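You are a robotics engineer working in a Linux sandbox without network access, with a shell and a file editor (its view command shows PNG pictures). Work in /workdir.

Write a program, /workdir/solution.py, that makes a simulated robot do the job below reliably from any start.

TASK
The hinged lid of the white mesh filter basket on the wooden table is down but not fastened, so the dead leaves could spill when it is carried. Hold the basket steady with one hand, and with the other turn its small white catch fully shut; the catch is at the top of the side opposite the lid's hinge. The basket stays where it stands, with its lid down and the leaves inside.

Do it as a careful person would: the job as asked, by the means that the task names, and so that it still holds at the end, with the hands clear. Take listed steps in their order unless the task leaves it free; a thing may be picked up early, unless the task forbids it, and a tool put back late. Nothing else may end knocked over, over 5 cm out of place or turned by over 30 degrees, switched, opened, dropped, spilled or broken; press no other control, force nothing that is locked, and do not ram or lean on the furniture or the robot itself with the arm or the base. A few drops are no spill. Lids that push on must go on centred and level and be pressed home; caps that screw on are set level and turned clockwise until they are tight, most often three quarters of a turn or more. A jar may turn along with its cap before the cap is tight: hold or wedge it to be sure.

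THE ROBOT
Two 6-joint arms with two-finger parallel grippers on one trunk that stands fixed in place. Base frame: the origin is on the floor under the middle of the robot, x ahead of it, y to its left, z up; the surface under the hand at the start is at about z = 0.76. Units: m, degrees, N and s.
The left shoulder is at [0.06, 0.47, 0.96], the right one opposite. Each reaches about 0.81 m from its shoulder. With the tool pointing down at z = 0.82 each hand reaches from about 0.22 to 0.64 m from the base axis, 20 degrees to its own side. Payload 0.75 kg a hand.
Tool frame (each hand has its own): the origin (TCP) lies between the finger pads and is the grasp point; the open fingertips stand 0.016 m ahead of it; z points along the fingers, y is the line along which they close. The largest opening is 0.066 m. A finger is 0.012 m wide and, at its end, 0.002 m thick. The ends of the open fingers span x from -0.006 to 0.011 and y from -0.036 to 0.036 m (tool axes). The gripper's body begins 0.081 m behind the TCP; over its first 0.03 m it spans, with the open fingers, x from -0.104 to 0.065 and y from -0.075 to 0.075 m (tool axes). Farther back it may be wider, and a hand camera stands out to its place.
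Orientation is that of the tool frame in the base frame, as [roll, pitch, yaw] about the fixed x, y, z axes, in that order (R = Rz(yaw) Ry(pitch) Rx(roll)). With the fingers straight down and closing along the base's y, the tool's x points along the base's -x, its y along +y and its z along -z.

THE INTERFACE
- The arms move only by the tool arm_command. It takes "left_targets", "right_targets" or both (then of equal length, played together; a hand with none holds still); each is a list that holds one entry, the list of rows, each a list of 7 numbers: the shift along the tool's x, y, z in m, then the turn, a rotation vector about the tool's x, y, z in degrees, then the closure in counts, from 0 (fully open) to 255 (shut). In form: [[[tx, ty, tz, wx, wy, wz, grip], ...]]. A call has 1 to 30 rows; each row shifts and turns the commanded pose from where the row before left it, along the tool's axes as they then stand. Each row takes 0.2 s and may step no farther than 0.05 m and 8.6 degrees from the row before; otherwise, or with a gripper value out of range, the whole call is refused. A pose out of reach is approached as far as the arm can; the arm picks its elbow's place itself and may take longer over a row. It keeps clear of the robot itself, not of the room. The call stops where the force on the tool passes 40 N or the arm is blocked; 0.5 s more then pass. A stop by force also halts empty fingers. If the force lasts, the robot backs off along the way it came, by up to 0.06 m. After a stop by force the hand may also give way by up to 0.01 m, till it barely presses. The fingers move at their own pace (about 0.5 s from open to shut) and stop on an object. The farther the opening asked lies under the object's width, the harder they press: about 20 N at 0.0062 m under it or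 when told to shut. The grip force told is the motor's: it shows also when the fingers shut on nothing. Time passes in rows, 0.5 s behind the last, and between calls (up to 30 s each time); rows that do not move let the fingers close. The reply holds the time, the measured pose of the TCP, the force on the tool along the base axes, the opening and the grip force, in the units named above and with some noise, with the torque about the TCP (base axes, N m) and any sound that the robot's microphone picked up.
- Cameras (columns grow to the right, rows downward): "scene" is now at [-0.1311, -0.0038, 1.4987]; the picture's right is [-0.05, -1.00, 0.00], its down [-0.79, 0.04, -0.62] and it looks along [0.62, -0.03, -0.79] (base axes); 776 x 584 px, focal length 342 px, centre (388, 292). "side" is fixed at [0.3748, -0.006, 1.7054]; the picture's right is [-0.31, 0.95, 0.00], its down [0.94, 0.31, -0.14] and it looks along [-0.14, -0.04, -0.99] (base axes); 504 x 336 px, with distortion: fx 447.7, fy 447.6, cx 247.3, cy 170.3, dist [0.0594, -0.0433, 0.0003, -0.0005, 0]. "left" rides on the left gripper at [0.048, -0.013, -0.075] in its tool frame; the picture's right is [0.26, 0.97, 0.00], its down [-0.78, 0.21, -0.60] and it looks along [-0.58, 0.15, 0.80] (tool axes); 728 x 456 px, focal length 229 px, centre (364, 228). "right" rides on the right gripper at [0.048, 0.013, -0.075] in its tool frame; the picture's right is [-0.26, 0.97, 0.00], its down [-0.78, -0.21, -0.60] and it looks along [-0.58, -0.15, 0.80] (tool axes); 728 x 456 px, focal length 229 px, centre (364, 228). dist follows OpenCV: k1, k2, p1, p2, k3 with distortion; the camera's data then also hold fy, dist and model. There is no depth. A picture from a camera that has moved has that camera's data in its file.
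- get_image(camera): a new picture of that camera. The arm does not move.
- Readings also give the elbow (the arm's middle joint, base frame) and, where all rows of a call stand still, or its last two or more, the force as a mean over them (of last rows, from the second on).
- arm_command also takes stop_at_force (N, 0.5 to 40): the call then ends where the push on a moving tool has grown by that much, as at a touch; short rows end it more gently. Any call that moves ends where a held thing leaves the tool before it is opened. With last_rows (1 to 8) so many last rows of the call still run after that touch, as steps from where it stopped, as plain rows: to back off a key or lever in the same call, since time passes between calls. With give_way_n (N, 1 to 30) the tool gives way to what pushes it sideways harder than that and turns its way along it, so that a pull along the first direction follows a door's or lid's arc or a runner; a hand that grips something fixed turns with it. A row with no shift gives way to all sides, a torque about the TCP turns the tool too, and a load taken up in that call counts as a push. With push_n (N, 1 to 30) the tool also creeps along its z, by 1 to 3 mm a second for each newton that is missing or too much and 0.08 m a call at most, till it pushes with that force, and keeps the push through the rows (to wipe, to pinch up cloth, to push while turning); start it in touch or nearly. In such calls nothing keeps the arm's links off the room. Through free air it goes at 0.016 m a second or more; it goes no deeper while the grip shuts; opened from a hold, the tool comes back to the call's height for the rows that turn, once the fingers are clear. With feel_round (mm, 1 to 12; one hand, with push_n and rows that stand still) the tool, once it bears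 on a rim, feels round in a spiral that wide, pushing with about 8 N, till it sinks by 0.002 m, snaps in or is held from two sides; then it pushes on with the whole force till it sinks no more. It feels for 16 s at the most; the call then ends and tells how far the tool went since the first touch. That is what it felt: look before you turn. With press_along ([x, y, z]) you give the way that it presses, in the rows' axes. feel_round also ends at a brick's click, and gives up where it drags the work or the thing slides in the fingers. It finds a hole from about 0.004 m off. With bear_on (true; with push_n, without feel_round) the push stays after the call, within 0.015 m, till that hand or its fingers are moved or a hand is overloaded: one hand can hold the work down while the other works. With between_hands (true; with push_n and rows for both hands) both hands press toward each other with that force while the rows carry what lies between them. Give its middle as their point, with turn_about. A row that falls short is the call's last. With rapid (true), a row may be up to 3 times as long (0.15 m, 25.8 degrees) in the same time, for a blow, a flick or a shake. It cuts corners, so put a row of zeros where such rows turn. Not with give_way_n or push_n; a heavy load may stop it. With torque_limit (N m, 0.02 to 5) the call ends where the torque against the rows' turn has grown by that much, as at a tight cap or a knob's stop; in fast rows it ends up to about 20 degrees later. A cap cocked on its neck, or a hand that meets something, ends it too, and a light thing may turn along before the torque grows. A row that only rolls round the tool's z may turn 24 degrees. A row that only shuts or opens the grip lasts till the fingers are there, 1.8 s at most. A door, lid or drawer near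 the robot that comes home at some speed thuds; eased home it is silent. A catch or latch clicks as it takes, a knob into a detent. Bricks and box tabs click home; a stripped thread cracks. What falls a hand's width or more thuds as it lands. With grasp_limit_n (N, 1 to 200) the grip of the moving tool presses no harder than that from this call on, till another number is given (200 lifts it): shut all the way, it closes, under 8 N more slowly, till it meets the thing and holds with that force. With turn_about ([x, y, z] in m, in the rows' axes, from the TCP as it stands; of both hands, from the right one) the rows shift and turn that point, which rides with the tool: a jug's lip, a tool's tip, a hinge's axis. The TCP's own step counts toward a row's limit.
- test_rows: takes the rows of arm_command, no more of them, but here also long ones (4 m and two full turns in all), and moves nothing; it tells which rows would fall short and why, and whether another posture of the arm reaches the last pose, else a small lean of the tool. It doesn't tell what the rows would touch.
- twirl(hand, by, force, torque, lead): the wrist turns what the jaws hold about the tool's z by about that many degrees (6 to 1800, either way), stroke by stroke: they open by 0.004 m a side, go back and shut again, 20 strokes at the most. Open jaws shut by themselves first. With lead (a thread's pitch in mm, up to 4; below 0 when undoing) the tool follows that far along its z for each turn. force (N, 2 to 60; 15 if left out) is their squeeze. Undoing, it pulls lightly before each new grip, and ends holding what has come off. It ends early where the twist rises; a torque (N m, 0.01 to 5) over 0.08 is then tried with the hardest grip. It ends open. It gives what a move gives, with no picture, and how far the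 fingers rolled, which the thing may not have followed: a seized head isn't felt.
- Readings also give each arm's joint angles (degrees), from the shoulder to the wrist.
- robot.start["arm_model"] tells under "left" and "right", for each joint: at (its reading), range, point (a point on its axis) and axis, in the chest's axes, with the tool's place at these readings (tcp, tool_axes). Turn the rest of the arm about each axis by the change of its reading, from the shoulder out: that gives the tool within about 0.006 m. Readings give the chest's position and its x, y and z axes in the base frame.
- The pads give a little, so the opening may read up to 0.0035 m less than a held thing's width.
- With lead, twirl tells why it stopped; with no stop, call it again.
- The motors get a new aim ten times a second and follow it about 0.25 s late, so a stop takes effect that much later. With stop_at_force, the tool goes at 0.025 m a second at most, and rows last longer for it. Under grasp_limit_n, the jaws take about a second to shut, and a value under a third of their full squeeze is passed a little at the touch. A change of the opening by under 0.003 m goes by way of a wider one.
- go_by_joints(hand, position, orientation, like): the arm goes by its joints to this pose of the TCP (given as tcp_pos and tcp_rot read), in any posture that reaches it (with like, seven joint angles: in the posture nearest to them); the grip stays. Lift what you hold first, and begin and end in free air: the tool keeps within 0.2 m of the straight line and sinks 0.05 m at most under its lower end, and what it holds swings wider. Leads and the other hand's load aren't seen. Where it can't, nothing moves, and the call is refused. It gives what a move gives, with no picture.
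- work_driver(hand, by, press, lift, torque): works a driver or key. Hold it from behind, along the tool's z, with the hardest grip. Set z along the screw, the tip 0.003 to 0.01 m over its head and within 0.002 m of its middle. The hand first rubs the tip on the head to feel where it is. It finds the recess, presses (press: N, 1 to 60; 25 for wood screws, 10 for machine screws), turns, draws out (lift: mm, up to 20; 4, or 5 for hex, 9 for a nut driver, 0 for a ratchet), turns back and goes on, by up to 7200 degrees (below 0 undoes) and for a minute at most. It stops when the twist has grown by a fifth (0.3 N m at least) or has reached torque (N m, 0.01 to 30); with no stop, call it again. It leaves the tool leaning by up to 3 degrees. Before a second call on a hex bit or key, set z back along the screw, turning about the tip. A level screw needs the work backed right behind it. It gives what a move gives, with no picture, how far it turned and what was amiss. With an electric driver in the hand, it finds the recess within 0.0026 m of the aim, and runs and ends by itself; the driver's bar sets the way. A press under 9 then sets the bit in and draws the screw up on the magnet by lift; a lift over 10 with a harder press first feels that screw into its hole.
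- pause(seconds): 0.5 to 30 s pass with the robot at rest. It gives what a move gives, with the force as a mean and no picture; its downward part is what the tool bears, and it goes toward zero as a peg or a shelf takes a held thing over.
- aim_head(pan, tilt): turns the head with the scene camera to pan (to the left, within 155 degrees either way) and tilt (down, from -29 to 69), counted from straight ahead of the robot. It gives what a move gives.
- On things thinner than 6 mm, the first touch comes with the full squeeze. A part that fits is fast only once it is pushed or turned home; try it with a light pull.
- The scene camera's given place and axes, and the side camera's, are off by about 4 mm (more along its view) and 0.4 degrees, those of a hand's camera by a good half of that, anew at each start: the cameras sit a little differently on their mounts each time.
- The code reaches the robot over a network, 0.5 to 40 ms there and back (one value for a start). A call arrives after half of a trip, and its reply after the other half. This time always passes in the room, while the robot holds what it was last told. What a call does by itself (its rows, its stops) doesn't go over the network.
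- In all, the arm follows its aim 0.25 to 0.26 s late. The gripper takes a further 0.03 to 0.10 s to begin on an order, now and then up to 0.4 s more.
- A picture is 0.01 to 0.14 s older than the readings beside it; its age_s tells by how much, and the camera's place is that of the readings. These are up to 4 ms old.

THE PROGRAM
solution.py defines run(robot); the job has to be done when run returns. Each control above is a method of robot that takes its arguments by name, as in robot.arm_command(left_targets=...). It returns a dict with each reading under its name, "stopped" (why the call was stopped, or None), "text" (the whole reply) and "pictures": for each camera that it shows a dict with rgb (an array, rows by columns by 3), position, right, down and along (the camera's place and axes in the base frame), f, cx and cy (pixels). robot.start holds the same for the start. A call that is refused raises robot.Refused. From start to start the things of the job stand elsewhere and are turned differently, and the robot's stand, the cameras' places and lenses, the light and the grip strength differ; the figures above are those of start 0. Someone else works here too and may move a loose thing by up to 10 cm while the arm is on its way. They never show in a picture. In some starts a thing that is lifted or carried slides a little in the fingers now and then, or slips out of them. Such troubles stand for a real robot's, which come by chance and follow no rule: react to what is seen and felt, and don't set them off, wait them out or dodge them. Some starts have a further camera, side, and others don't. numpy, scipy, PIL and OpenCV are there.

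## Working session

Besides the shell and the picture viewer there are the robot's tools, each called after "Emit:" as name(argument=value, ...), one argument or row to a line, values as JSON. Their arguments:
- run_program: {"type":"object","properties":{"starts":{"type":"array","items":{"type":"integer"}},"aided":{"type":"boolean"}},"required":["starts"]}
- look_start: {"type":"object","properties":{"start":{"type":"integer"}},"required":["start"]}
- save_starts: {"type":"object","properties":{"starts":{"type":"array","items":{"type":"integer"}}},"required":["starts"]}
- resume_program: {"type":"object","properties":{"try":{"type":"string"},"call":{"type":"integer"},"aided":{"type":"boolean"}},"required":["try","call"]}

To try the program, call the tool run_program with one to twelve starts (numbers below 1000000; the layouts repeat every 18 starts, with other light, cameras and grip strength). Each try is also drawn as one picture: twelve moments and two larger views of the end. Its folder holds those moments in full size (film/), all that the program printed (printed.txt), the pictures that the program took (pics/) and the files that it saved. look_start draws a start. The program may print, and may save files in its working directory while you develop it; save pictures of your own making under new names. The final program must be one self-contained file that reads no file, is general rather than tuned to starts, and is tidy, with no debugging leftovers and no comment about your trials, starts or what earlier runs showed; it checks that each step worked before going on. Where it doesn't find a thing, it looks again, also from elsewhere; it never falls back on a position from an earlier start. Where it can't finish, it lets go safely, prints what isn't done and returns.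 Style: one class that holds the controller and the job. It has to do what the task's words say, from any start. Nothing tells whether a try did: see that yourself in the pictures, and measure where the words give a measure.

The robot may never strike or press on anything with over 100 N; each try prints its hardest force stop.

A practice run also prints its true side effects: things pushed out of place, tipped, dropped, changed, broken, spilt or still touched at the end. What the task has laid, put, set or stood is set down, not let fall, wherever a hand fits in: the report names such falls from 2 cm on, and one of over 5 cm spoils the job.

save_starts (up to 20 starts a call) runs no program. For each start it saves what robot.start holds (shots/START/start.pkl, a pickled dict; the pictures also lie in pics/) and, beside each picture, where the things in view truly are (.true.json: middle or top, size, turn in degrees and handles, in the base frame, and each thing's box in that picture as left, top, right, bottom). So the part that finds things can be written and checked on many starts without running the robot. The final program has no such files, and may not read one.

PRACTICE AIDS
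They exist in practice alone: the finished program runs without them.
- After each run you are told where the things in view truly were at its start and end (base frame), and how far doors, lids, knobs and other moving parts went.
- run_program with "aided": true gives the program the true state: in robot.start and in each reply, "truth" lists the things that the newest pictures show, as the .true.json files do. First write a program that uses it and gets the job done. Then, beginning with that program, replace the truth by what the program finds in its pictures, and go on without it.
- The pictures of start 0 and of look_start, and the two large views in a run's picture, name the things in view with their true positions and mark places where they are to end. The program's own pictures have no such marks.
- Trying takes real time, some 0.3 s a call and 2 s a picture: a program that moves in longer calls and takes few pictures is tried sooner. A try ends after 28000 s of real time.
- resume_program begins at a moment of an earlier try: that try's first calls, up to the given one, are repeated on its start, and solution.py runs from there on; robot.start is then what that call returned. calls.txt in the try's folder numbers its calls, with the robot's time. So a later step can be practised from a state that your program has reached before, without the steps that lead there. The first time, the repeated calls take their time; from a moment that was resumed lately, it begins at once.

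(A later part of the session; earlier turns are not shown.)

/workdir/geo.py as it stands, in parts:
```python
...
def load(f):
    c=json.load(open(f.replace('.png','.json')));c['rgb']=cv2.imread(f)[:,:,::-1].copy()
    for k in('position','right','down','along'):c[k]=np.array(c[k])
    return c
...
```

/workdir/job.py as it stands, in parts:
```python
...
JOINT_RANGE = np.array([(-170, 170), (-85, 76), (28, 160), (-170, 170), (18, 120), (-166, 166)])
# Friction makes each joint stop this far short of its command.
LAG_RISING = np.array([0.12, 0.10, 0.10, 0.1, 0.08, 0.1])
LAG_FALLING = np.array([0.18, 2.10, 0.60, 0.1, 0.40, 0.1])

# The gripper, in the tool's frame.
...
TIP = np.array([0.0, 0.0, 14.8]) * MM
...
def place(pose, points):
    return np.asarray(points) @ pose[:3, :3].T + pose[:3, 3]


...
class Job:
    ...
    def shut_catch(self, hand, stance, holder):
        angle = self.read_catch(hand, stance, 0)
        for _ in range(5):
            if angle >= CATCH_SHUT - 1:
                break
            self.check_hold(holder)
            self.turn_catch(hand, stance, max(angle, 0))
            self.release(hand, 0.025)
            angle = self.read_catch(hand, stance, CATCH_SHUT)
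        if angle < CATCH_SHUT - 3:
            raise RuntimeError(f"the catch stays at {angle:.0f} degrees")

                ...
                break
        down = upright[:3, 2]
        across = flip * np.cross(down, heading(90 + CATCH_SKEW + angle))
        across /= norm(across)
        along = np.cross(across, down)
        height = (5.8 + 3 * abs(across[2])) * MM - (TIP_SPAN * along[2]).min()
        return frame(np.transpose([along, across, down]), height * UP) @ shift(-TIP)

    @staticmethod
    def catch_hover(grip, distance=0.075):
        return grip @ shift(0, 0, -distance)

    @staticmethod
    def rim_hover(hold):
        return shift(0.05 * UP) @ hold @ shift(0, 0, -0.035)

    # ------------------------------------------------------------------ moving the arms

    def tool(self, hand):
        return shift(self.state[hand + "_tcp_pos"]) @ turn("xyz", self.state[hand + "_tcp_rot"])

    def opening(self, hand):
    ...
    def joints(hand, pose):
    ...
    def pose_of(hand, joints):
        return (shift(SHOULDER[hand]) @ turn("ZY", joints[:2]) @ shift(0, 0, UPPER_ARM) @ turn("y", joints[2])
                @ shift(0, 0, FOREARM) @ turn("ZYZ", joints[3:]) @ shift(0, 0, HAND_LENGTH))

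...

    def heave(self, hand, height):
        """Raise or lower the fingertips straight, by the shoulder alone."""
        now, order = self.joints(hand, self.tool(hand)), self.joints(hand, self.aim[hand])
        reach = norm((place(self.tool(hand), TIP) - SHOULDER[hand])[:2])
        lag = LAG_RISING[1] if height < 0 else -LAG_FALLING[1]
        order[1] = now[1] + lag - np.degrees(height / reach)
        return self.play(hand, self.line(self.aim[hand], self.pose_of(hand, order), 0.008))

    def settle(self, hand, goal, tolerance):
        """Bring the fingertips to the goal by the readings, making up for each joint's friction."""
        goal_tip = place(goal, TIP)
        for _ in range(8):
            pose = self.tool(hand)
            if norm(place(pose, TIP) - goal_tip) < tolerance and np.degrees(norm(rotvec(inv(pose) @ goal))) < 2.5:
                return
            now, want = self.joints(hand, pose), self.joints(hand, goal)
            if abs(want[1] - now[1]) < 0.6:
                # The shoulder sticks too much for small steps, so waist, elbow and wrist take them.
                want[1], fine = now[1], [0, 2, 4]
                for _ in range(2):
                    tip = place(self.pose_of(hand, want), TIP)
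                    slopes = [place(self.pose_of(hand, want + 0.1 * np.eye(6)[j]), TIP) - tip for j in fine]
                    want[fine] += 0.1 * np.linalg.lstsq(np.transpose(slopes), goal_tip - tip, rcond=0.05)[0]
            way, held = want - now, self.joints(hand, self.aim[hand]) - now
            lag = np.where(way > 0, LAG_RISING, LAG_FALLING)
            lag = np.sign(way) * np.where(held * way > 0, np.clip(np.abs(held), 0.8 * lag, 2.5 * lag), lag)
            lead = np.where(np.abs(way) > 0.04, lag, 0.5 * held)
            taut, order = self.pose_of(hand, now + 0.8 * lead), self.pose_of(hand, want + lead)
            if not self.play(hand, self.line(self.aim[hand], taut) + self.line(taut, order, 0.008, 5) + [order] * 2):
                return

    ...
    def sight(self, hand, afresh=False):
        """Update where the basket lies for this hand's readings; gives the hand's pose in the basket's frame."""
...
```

Emit:
run_program(
  starts=[907,914,906,900,913,902],
  aided=true,
)

```text
start 907: the program ran to its end; ended at 108 s after 73 calls; force stops 0; side effects: none; picture: runs/021_start907/film.png
truly, at the start (base frame, m): filter basket middle [0.489, 0.044, 0.839], turned -117.0 degrees; filter basket catch middle [0.459, -0.035, 0.921], turned to 0.0 degrees (shut 90.0, open 0.0); spray bottle trigger middle [0.403, 0.636, 0.985], turned to -0.0 degrees (shut 0.0, open 20.0); spray bottle middle [0.39, 0.67, 0.895], turned 110.0 degrees; filter basket lid middle [0.491, 0.045, 0.91], turned to -0.0 degrees (shut 0.0, open 120.0); small o-ring middle [0.42, 0.56, 0.762], turned 90.0 degrees; rear right guide roller middle [0.587, -0.317, 0.788], turned to -0.0 degrees (shut 0.0, open 360.0); dead leaf middle [0.441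, 0.023, 0.771], turned -104.0 degrees; dead leaf middle [0.525, -0.006, 0.771], turned -167.0 degrees; rear right wheel middle [0.672, -0.316, 0.835], turned to -0.0 degrees (shut 0.0, open 360.0); large o-ring middle [0.36, 0.48, 0.762], turned 90.0 degrees; right hood latch middle [0.7, -0.386, 1.106], turned to 0.0 degrees (shut 90.0, open 0.0); dead leaf middle [0.473, 0.08, 0.771], turned -126.0 degrees; control box middle [0.59, 0.5, 0.843], turned 90.0 degrees; cleaner hood middle [0.66, -0.495, 0.998], turned to 80.0 degrees (shut 0.0, open 100.0); start button middle [0.647, 0.567, 0.839], slid to -0.0 (shut 0.0, open 0.003)
truly, at the end (base frame, m): filter basket middle [0.489, 0.044, 0.839], turned -117.0 degrees; filter basket catch middle [0.459, -0.035, 0.921], turned to 0.0 degrees (shut 90.0, open 0.0); filter basket lid middle [0.491, 0.045, 0.91], turned to -0.0 degrees (shut 0.0, open 120.0); spray bottle trigger middle [0.403, 0.636, 0.985], turned to -0.0 degrees (shut 0.0, open 20.0); large o-ring middle [0.36, 0.48, 0.762], turned 90.0 degrees; rear right guide roller middle [0.587, -0.317, 0.788], turned to -0.0 degrees (shut 0.0, open 360.0); right hood latch middle [0.7, -0.386, 1.106], turned to 0.0 degrees (shut 90.0, open 0.0); dead leaf middle [0.473, 0.08, 0.771], turned -126.0 degrees; cleaner hood middle [0.66, -0.495, 0.998], turned to 80.0 degrees (shut 0.0, open 100.0); small o-ring middle [0.42, 0.56, 0.762], turned 90.0 degrees; control box middle [0.59, 0.5, 0.843], turned 90.0 degrees; dead leaf middle [0.441, 0.023, 0.771], turned -104.0 degrees; power switch middle [0.649, 0.422, 0.841], turned to -14.0 degrees (shut -14.0, open 14.0); rear right wheel middle [0.672, -0.316, 0.835], turned to -0.0 degrees (shut 0.0, open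 360.0); spray bottle middle [0.39, 0.67, 0.895], turned 110.0 degrees
truly, parts that move: filter basket catch turns from 90 (shut) to 0 (open) degrees: 0 at the start, 0 to 0 on the way, 0 at the end; spray bottle trigger turns from 0 (shut) to 20 (open) degrees: -0 at the start, -0 to -0 on the way, -0 at the end; filter basket lid turns from 0 (shut) to 120 (open) degrees: -0 at the start, -0 to -0 on the way, -0 at the end; rear right guide roller turns from 0 (shut) to 360 (open) degrees: -0 at the start, -0 to -0 on the way, -0 at the end; rear right wheel turns from 0 (shut) to 360 (open) degrees: -0 at the start, -0 to -0 on the way, -0 at the end; right hood latch turns from 90 (shut) to 0 (open) degrees: 0 at the start, 0 to 0 on the way, 0 at the end; cleaner hood turns from 0 (shut) to 100 (open) degrees: 80 at the start, 80 to 80 on the way, 80 at the end; start button slides from 0 (shut) to 3 (open) mm: -0 at the start, -0 to -0 on the way, -0 at the end

start 914: the program ran to its end; ended at 107 s after 73 calls; force stops 0; side effects: none; picture: runs/021_start914/film.png
truly, at the start (base frame, m): filter basket middle [0.429, 0.12, 0.839], turned -119.0 degrees; filter basket catch middle [0.396, 0.042, 0.921], turned to 0.0 degrees (shut 90.0, open 0.0); filter basket lid middle [0.431, 0.12, 0.91], turned to -0.0 degrees (shut 0.0, open 120.0); dead leaf middle [0.38, 0.101, 0.771], turned -107.0 degrees; dead leaf middle [0.463, 0.068, 0.771], turned -169.0 degrees; dead leaf middle [0.35, 0.117, 0.771], turned -134.0 degrees; dead leaf middle [0.385, 0.176, 0.771], turned -99.0 degrees; dead leaf middle [0.414, 0.156, 0.771], turned -129.0 degrees; dead leaf middle [0.476, 0.133, 0.771], turned -79.0 degrees; spray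 bottle trigger middle [0.453, 0.636, 0.985], turned to -0.0 degrees (shut 0.0, open 20.0); large o-ring middle [0.41, 0.48, 0.762], turned 90.0 degrees; rear right guide roller middle [0.637, -0.317, 0.788], turned to -0.0 degrees (shut 0.0, open 360.0)
truly, at the end (base frame, m): filter basket middle [0.429, 0.12, 0.839], turned -119.0 degrees; filter basket catch middle [0.396, 0.042, 0.921], turned to 0.0 degrees (shut 90.0, open 0.0); filter basket lid middle [0.431, 0.12, 0.91], turned to -0.0 degrees (shut 0.0, open 120.0); dead leaf middle [0.385, 0.176, 0.771], turned -99.0 degrees; dead leaf middle [0.414, 0.156, 0.771], turned -129.0 degrees; dead leaf middle [0.35, 0.117, 0.771], turned -134.0 degrees; dead leaf middle [0.38, 0.101, 0.771], turned -107.0 degrees; large o-ring middle [0.41, 0.48, 0.762], turned 90.0 degrees; spray bottle trigger middle [0.453, 0.636, 0.985], turned to -0.0 degrees (shut 0.0, open 20.0); dead leaf middle [0.476, 0.133, 0.771], turned -79.0 degrees; dead leaf middle [0.463, 0.068, 0.771], turned -169.0 degrees; rear right guide roller middle [0.637, -0.317, 0.788], turned to -0.0 degrees (shut 0.0, open 360.0); small o-ring middle [0.47, 0.56, 0.762], turned 90.0 degrees
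truly, parts that move: filter basket catch turns from 90 (shut) to 0 (open) degrees: 0 at the start, 0 to 0 on the way, 0 at the end; filter basket lid turns from 0 (shut) to 120 (open) degrees: -0 at the start, -0 to -0 on the way, -0 at the end; spray bottle trigger turns from 0 (shut) to 20 (open) degrees: -0 at the start, -0 to -0 on the way, -0 at the end; rear right guide roller turns from 0 (shut) to 360 (open) degrees: -0 at the start, -0 to -0 on the way, -0 at the end; power switch turns from -14 (shut) to 14 (open) degrees: -14 at the start, -14 to -14 on the way, -14 at the end

start 906: the program ran to its end; ended at 114 s after 75 calls; force stops 0; side effects: none; picture: runs/021_start906/film.png
truly, at the start (base frame, m): filter basket middle [0.492, -0.025, 0.839], turned 161.0 degrees; filter basket catch middle [0.409, -0.006, 0.921], turned to 0.0 degrees (shut 90.0, open 0.0); filter basket lid middle [0.493, -0.027, 0.91], turned to -0.0 degrees (shut 0.0, open 120.0); dead leaf middle [0.447, -0.067, 0.771], turned 111.0 degrees; dead leaf middle [0.476, 0.052, 0.771], turned 146.0 degrees; dead leaf middle [0.513, -0.069, 0.771], turned -159.0 degrees; dead leaf middle [0.539, 0.027, 0.771], turned -179.0 degrees; rear right guide roller middle [0.587, -0.217, 0.788], turned to -0.0 degrees (shut 0.0, open 360.0); rear right wheel middle [0.672, -0.216, 0.835], turned to -0.0 degrees (shut 0.0, open 360.0); right hood latch middle [0.7, -0.286, 1.106], turned to 0.0 degrees (shut 90.0, open 0.0); cleaner hood middle [0.66, -0.395, 0.998], turned to 80.0 degrees (shut 0.0, open 100.0)
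truly, at the end (base frame, m): filter basket middle [0.492, -0.025, 0.839], turned 161.0 degrees; filter basket catch middle [0.409, -0.006, 0.921], turned to 0.0 degrees (shut 90.0, open 0.0); filter basket lid middle [0.493, -0.027, 0.91], turned to -0.0 degrees (shut 0.0, open 120.0); cleaner hood middle [0.66, -0.395, 0.998], turned to 80.0 degrees (shut 0.0, open 100.0); right hood latch middle [0.7, -0.286, 1.106], turned to 0.0 degrees (shut 90.0, open 0.0); dead leaf middle [0.447, -0.067, 0.771], turned 111.0 degrees; rear right guide roller middle [0.587, -0.217, 0.788], turned to -0.0 degrees (shut 0.0, open 360.0); large o-ring middle [0.36, 0.58, 0.762], turned 90.0 degrees; dead leaf middle [0.476, 0.052, 0.771], turned 146.0 degrees; dead leaf middle [0.513, -0.069, 0.771], turned -159.0 degrees
truly, parts that move: filter basket catch turns from 90 (shut) to 0 (open) degrees: 0 at the start, 0 to 0 on the way, 0 at the end; filter basket lid turns from 0 (shut) to 120 (open) degrees: -0 at the start, -0 to -0 on the way, -0 at the end; rear right guide roller turns from 0 (shut) to 360 (open) degrees: -0 at the start, -0 to -0 on the way, -0 at the end; rear right wheel turns from 0 (shut) to 360 (open) degrees: -0 at the start, -0 to -0 on the way, -0 at the end; right hood latch turns from 90 (shut) to 0 (open) degrees: 0 at the start, 0 to 0 on the way, 0 at the end; cleaner hood turns from 0 (shut) to 100 (open) degrees: 80 at the start, 80 to 80 on the way, 80 at the end; front right wheel turns from 0 (shut) to 360 (open) degrees: -0 at the start, -0 to -0 on the way, -0 at the end; left hood latch turns from 90 (shut) to 0 (open) degrees: 0 at the start, 0 to 0 on the way, 0 at the end

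start 900: the program ran to its end; ended at 100 s after 73 calls; force stops 0; side effects: none; picture: runs/021_start900/film.png
truly, at the start (base frame, m): filter basket middle [0.363, -0.034, 0.839], turned 82.0 degrees; filter basket catch middle [0.366, 0.051, 0.921], turned to 0.0 degrees (shut 90.0, open 0.0); filter basket lid middle [0.361, -0.035, 0.91], turned to -0.0 degrees (shut 0.0, open 120.0); dead leaf middle [0.324, -0.063, 0.771], turned 122.0 degrees; dead leaf middle [0.389, -0.062, 0.771], turned 72.0 degrees; dead leaf middle [0.424, -0.07, 0.771], turned 102.0 degrees; dead leaf middle [0.312, 0.002, 0.771], turned 32.0 degrees; dead leaf middle [0.401, 0.002, 0.771], turned 94.0 degrees; dead leaf middle [0.435, -0.003, 0.771], turned 67.0 degrees; large o-ring middle [0.36, 0.43, 0.762], turned 90.0 degrees; rear right guide roller middle [0.587, -0.367, 0.788], turned to -0.0 degrees (shut 0.0, open 360.0); power switch middle [0.649, 0.372, 0.841], turned to -14.0 degrees (shut -14.0, open 14.0)
truly, at the end (base frame, m): filter basket middle [0.363, -0.034, 0.839], turned 82.0 degrees; filter basket catch middle [0.366, 0.051, 0.921], turned to 0.0 degrees (shut 90.0, open 0.0); filter basket lid middle [0.361, -0.035, 0.91], turned to -0.0 degrees (shut 0.0, open 120.0); large o-ring middle [0.36, 0.43, 0.762], turned 90.0 degrees; dead leaf middle [0.324, -0.063, 0.771], turned 122.0 degrees; small o-ring middle [0.42, 0.51, 0.762], turned 90.0 degrees; spray bottle middle [0.39, 0.62, 0.895], turned 110.0 degrees; dead leaf middle [0.389, -0.062, 0.771], turned 72.0 degrees; dead leaf middle [0.424, -0.07, 0.771], turned 102.0 degrees; control box middle [0.59, 0.45, 0.843], turned 90.0 degrees; rear right guide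 roller middle [0.587, -0.367, 0.788], turned to -0.0 degrees (shut 0.0, open 360.0); right hood latch middle [0.7, -0.436, 1.106], turned to 0.0 degrees (shut 90.0, open 0.0); power switch middle [0.649, 0.372, 0.841], turned to -14.0 degrees (shut -14.0, open 14.0); dead leaf middle [0.312, 0.002, 0.771], turned 32.0 degrees; cleaner hood middle [0.66, -0.545, 0.998], turned to 80.0 degrees (shut 0.0, open 100.0); dead leaf middle [0.401, 0.002, 0.771], turned 94.0 degrees
truly, parts that move: filter basket catch turns from 90 (shut) to 0 (open) degrees: 0 at the start, 0 to 0 on the way, 0 at the end; filter basket lid turns from 0 (shut) to 120 (open) degrees: -0 at the start, -0 to -0 on the way, -0 at the end; rear right guide roller turns from 0 (shut) to 360 (open) degrees: -0 at the start, -0 to -0 on the way, -0 at the end; power switch turns from -14 (shut) to 14 (open) degrees: -14 at the start, -14 to -14 on the way, -14 at the end; test dial turns from -50 (shut) to 50 (open) degrees: 0 at the start, 0 to 0 on the way, 0 at the end; right hood latch turns from 90 (shut) to 0 (open) degrees: 0 at the start, 0 to 0 on the way, 0 at the end; cleaner hood turns from 0 (shut) to 100 (open) degrees: 80 at the start, 80 to 80 on the way, 80 at the end; rear right wheel turns from 0 (shut) to 360 (open) degrees: -0 at the start, -0 to -0 on the way, -0 at the end

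start 913: the program ran to its end; ended at 111 s after 73 calls; force stops 0; side effects: none; picture: runs/021_start913/film.png
truly, at the start (base frame, m): filter basket middle [0.471, -0.142, 0.839], turned 84.0 degrees; filter basket catch middle [0.471, -0.057, 0.921], turned to 0.0 degrees (shut 90.0, open 0.0); filter basket lid middle [0.469, -0.143, 0.91], turned to -0.0 degrees (shut 0.0, open 120.0); dead leaf middle [0.433, -0.173, 0.771], turned 124.0 degrees; dead leaf middle [0.419, -0.108, 0.771], turned 34.0 degrees; dead leaf middle [0.498, -0.169, 0.771], turned 74.0 degrees; dead leaf middle [0.533, -0.176, 0.771], turned 104.0 degrees; dead leaf middle [0.508, -0.105, 0.771], turned 96.0 degrees; dead leaf middle [0.542, -0.109, 0.771], turned 69.0 degrees; rear right guide roller middle [0.587, -0.317, 0.788], turned to -0.0 degrees (shut 0.0, open 360.0); rear right wheel middle [0.672, -0.316, 0.835], turned to -0.0 degrees (shut 0.0, open 360.0); cleaner hood middle [0.66, -0.495, 0.998], turned to 80.0 degrees (shut 0.0, open 100.0)
truly, at the end (base frame, m): filter basket middle [0.471, -0.142, 0.839], turned 84.0 degrees; filter basket catch middle [0.471, -0.057, 0.921], turned to 0.0 degrees (shut 90.0, open 0.0); filter basket lid middle [0.469, -0.143, 0.91], turned to -0.0 degrees (shut 0.0, open 120.0); dead leaf middle [0.433, -0.173, 0.771], turned 124.0 degrees; spray bottle trigger middle [0.403, 0.636, 0.985], turned to -0.0 degrees (shut 0.0, open 20.0); large o-ring middle [0.36, 0.48, 0.762], turned 90.0 degrees; dead leaf middle [0.419, -0.108, 0.771], turned 34.0 degrees; dead leaf middle [0.498, -0.169, 0.771], turned 74.0 degrees; dead leaf middle [0.533, -0.176, 0.771], turned 104.0 degrees; rear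 right guide roller middle [0.587, -0.317, 0.788], turned to -0.0 degrees (shut 0.0, open 360.0); right hood latch middle [0.7, -0.386, 1.106], turned to 0.0 degrees (shut 90.0, open 0.0); dead leaf middle [0.508, -0.105, 0.771], turned 96.0 degrees; cleaner hood middle [0.66, -0.495, 0.998], turned to 80.0 degrees (shut 0.0, open 100.0); small o-ring middle [0.42, 0.56, 0.762], turned 90.0 degrees; control box middle [0.59, 0.5, 0.843], turned 90.0 degrees; dead leaf middle [0.542, -0.109, 0.771], turned 69.0 degrees
truly, parts that move: filter basket catch turns from 90 (shut) to 0 (open) degrees: 0 at the start, 0 to 0 on the way, 0 at the end; filter basket lid turns from 0 (shut) to 120 (open) degrees: -0 at the start, -0 to -0 on the way, -0 at the end; rear right guide roller turns from 0 (shut) to 360 (open) degrees: -0 at the start, -0 to -0 on the way, -0 at the end; rear right wheel turns from 0 (shut) to 360 (open) degrees: -0 at the start, -0 to -0 on the way, -0 at the end; cleaner hood turns from 0 (shut) to 100 (open) degrees: 80 at the start, 80 to 80 on the way, 80 at the end; power switch turns from -14 (shut) to 14 (open) degrees: -14 at the start, -14 to -14 on the way, -14 at the end; spray bottle trigger turns from 0 (shut) to 20 (open) degrees: -0 at the start, -0 to -0 on the way, -0 at the end; right hood latch turns from 90 (shut) to 0 (open) degrees: 0 at the start, 0 to 0 on the way, 0 at the end

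start 902: the program ran to its end; ended at 114 s after 73 calls; force stops 0; side effects: none; picture: runs/021_start902/film.png
truly, at the start (base frame, m): filter basket middle [0.435, -0.089, 0.839], turned 38.0 degrees; filter basket catch middle [0.496, -0.029, 0.921], turned to 0.0 degrees (shut 90.0, open 0.0); filter basket lid middle [0.433, -0.088, 0.91], turned to -0.0 degrees (shut 0.0, open 120.0); dead leaf middle [0.424, -0.028, 0.771], turned -12.0 degrees; dead leaf middle [0.387, -0.082, 0.771], turned 78.0 degrees; dead leaf middle [0.488, -0.089, 0.771], turned 50.0 degrees; dead leaf middle [0.435, -0.127, 0.771], turned 28.0 degrees; dead leaf middle [0.454, -0.156, 0.771], turned 58.0 degrees; dead leaf middle [0.509, -0.116, 0.771], turned 23.0 degrees; rear right guide roller middle [0.587, -0.317, 0.788], turned to -0.0 degrees (shut 0.0, open 360.0); right hood latch middle [0.7, -0.386, 1.106], turned to 0.0 degrees (shut 90.0, open 0.0)
truly, at the end (base frame, m): filter basket middle [0.435, -0.089, 0.839], turned 38.0 degrees; filter basket catch middle [0.496, -0.029, 0.921], turned to 0.0 degrees (shut 90.0, open 0.0); filter basket lid middle [0.433, -0.088, 0.91], turned to -0.0 degrees (shut 0.0, open 120.0); dead leaf middle [0.454, -0.156, 0.771], turned 58.0 degrees; large o-ring middle [0.36, 0.48, 0.762], turned 90.0 degrees; spray bottle trigger middle [0.403, 0.636, 0.985], turned to -0.0 degrees (shut 0.0, open 20.0); dead leaf middle [0.435, -0.127, 0.771], turned 28.0 degrees; dead leaf middle [0.387, -0.082, 0.771], turned 78.0 degrees; rear right guide roller middle [0.587, -0.317, 0.788], turned to -0.0 degrees (shut 0.0, open 360.0); right hood latch middle [0.7, -0.386, 1.106], turned to 0.0 degrees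 (shut 90.0, open 0.0); dead leaf middle [0.509, -0.116, 0.771], turned 23.0 degrees; cleaner hood middle [0.66, -0.495, 0.998], turned to 80.0 degrees (shut 0.0, open 100.0); dead leaf middle [0.488, -0.089, 0.771], turned 50.0 degrees; dead leaf middle [0.424, -0.028, 0.771], turned -12.0 degrees; small o-ring middle [0.42, 0.56, 0.762], turned 90.0 degrees; control box middle [0.59, 0.5, 0.843], turned 90.0 degrees
truly, parts that move: filter basket catch turns from 90 (shut) to 0 (open) degrees: 0 at the start, 0 to 0 on the way, 0 at the end; filter basket lid turns from 0 (shut) to 120 (open) degrees: -0 at the start, -0 to -0 on the way, -0 at the end; rear right guide roller turns from 0 (shut) to 360 (open) degrees: -0 at the start, -0 to -0 on the way, -0 at the end; right hood latch turns from 90 (shut) to 0 (open) degrees: 0 at the start, 0 to 0 on the way, 0 at the end; power switch turns from -14 (shut) to 14 (open) degrees: -14 at the start, -14 to -14 on the way, -14 at the end; cleaner hood turns from 0 (shut) to 100 (open) degrees: 80 at the start, 80 to 80 on the way, 80 at the end; rear right wheel turns from 0 (shut) to 360 (open) degrees: -0 at the start, -0 to -0 on the way, -0 at the end; spray bottle trigger turns from 0 (shut) to 20 (open) degrees: -0 at the start, -0 to -0 on the way, -0 at the end
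```

```bash
cd /workdir && cat > lagfit.py <<'EOF'
import pickle, glob, numpy as np
np.set_printoptions(precision=2, suppress=True, linewidth=200)
for f in sorted(glob.glob("runs/021_*/lag.pkl")):
    R = pickle.load(open(f, "rb"))
    for h in ("left", "right"):
        r = [x for x in R if x["hand"] == h]
        aim, now, bef, lat = (np.array([x[k] for x in r]) for k in ("aim", "now", "before", "later"))
        lag = aim - now; mv = now - bef
        up = np.array([np.median(lag[mv[:, j] > 0.35, j]) for j in range(6)]); dn = np.array([np.median(lag[mv[:, j] < -0.35, j]) for j in range(6)])
        print(f[9:17], h[0], np.round(aim.mean(0)).astype(int), "up", up, "dn", dn, "drift sd", (lat - now).std(0))
EOF
python lagfit.py 2>/dev/null
```

```text
start900 l [-53  45  44   0  89 -51] up [ 0.15 -0.34  0.02  0.12  0.07  0.12] dn [-0.21 -2.75 -0.64 -0.1  -0.28 -0.13] drift sd [0.02 0.05 0.09 0.04 0.06 0.02]
start900 r [ 80  25  81 -37  71   5] up [ 0.17 -0.55  0.02 -0.    0.2   0.14] dn [-0.2  -2.16 -0.56 -0.38 -0.28 -0.1 ] drift sd [0.01 0.04 0.04 0.01 0.07 0.04]
start902 l [-71  37  64  30  54  50] up [ 0.16 -0.33  0.09  0.33  0.05 -0.01] dn [-0.23 -2.58 -0.42  0.19 -0.33 -0.23] drift sd [0.02 0.04 0.06 0.05 0.07 0.06]
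start902 r [45 51 33  0 75 91] up [ 0.12 -0.52 -0.42  0.12  0.23  0.24] dn [-0.01 -2.76 -0.89 -0.28  0.05 -0.03] drift sd [0.01 0.04 0.08 0.01 0.06 0.02]
start906 l [-54  49  37   0  78  50] up [ 0.21 -0.64 -0.39  0.05  0.13  0.1 ] dn [-0.07 -2.9  -0.65 -0.25  0.02 -0.11] drift sd [0.02 0.05 0.1  0.04 0.08 0.02]
start906 r [  28   34   69   31   56 -152] up [ 0.16 -0.33 -0.12  0.4  -0.03  0.17] dn [-0.22 -2.56 -0.58  0.2  -0.29 -0.19] drift sd [0.02 0.03 0.07 0.06 0.07 0.06]
start907 l [ -49   20   90   18   37 -120] up [ 0.1  -0.17 -0.11  0.3  -0.16 -0.08] dn [-0.15 -1.96 -0.61  0.11 -0.31 -0.02] drift sd [0.02 0.03 0.06 0.07 0.07 0.08]
start907 r [45 50 35  7 81 66] up [ 0.11 -0.4   0.14  0.24 -0.08 -0.02] dn [-0.21 -3.09 -0.12 -0.08 -0.23 -0.24] drift sd [0.02 0.04 0.06 0.05 0.06 0.03]
start913 l [-52  57  27   1  64 -57] up [ 0.11 -0.81  0.1   0.18 -0.16  0.23] dn [-0.08 -3.11 -0.16 -0.34 -0.39 -0.03] drift sd [0.02 0.05 0.07 0.05 0.07 0.04]
start913 r [ 54   6 108 -34  39 -16] up [ 0.21  0.   -0.13 -0.22  0.14 -0.08] dn [-0.05 -1.74 -0.69 -0.01 -0.14  0.16] drift sd [0.04 0.03 0.05 0.09 0.07 0.09]
start914 l [-56   6 108  38  44  38] up [ 0.1  -0.    0.07  0.25 -0.01 -0.12] dn [-0.08 -1.69 -0.89  0.15 -0.36 -0.11] drift sd [0.02 0.03 0.04 0.07 0.05 0.06]
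start914 r [54 52 32 10 77 75] up [ 0.17 -0.33 -0.16  0.09 -0.04  0.12] dn [-0.08 -2.9  -0.4   0.15 -0.12 -0.19] drift sd [0.01 0.05 0.1  0.02 0.08 0.03]
```

```bash
cd /workdir && python - <<'EOF'
s = open("job.py").read()
def rep(a, b):
    global s
    assert s.count(a) == 1, (s.count(a), a)
    s = s.replace(a, b)
rep('''# Friction makes each joint stop this far short of its command.
LAG_RISING = np.array([0.12, 0.10, 0.10, 0.1, 0.08, 0.1])
LAG_FALLING = np.array([0.18, 2.10, 0.60, 0.1, 0.40, 0.1])
''', '''# A joint rests beyond its command by its sag, give or take its friction. Second rows: the extra for a level upper arm.
SAG = np.array([(0, 0.70, 0.30, 0, 0.10, 0), (0, 1.30, 0, 0, 0, 0)])
FRICTION = np.array([(0.15, 0.75, 0.25, 0.16, 0.15, 0.10), (0, 0.55, 0, 0, 0, 0)])
''')
rep('''    def heave(self, hand, height):''', '''    @staticmethod
    def softness(joints):
        load = np.array([1, np.sin(np.radians(joints[1]))])
        return load @ SAG, load @ FRICTION

    def heave(self, hand, height):''')
rep('''        lag = LAG_RISING[1] if height < 0 else -LAG_FALLING[1]
        order[1] = now[1] + lag - np.degrees(height / reach)
''', '''        sag, friction = self.softness(now)
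        order[1] = now[1] - sag[1] - np.sign(height) * friction[1] - np.degrees(height / reach)
''')
rep('''making up for each joint's friction."""''', '''making up for each joint's sag and friction."""''')
rep('''            way, held = want - now, self.joints(hand, self.aim[hand]) - now
            lag = np.where(way > 0, LAG_RISING, LAG_FALLING)
            lag = np.sign(way) * np.where(held * way > 0, np.clip(np.abs(held), 0.8 * lag, 2.5 * lag), lag)
            lead = np.where(np.abs(way) > 0.04, lag, 0.5 * held)
            taut, order = self.pose_of(hand, now + 0.8 * lead), self.pose_of(hand, want + lead)
''', '''            sag, friction = self.softness(want)
            way, held = want - now, self.joints(hand, self.aim[hand]) + sag - now
            lag = np.where(held * way > 0, np.clip(np.abs(held), 0.8 * friction, 2.5 * friction), friction)
            lead = np.where(np.abs(way) > 0.04, np.sign(way) * lag, 0.5 * held)
            taut, order = self.pose_of(hand, now - sag + 0.8 * lead), self.pose_of(hand, want - sag + lead)
''')
rep('''        for _ in range(5):
            self.settle(hand, self.seen[hand] @ target, 0.6 * tolerance)
            if norm(place(self.sight(hand), TIP) - place(target, TIP)) < tolerance:
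''', '''        for leeway in (1, 1, 1, 1.3, 1.6, 2):
            self.settle(hand, self.seen[hand] @ target, 0.6 * tolerance)
            if norm(place(self.sight(hand), TIP) - place(target, TIP)) < leeway * tolerance:
''')
open("job.py", "w").write(s)
EOF
cat job.py dbg.py > solution.py
```

```text
(no output)
```

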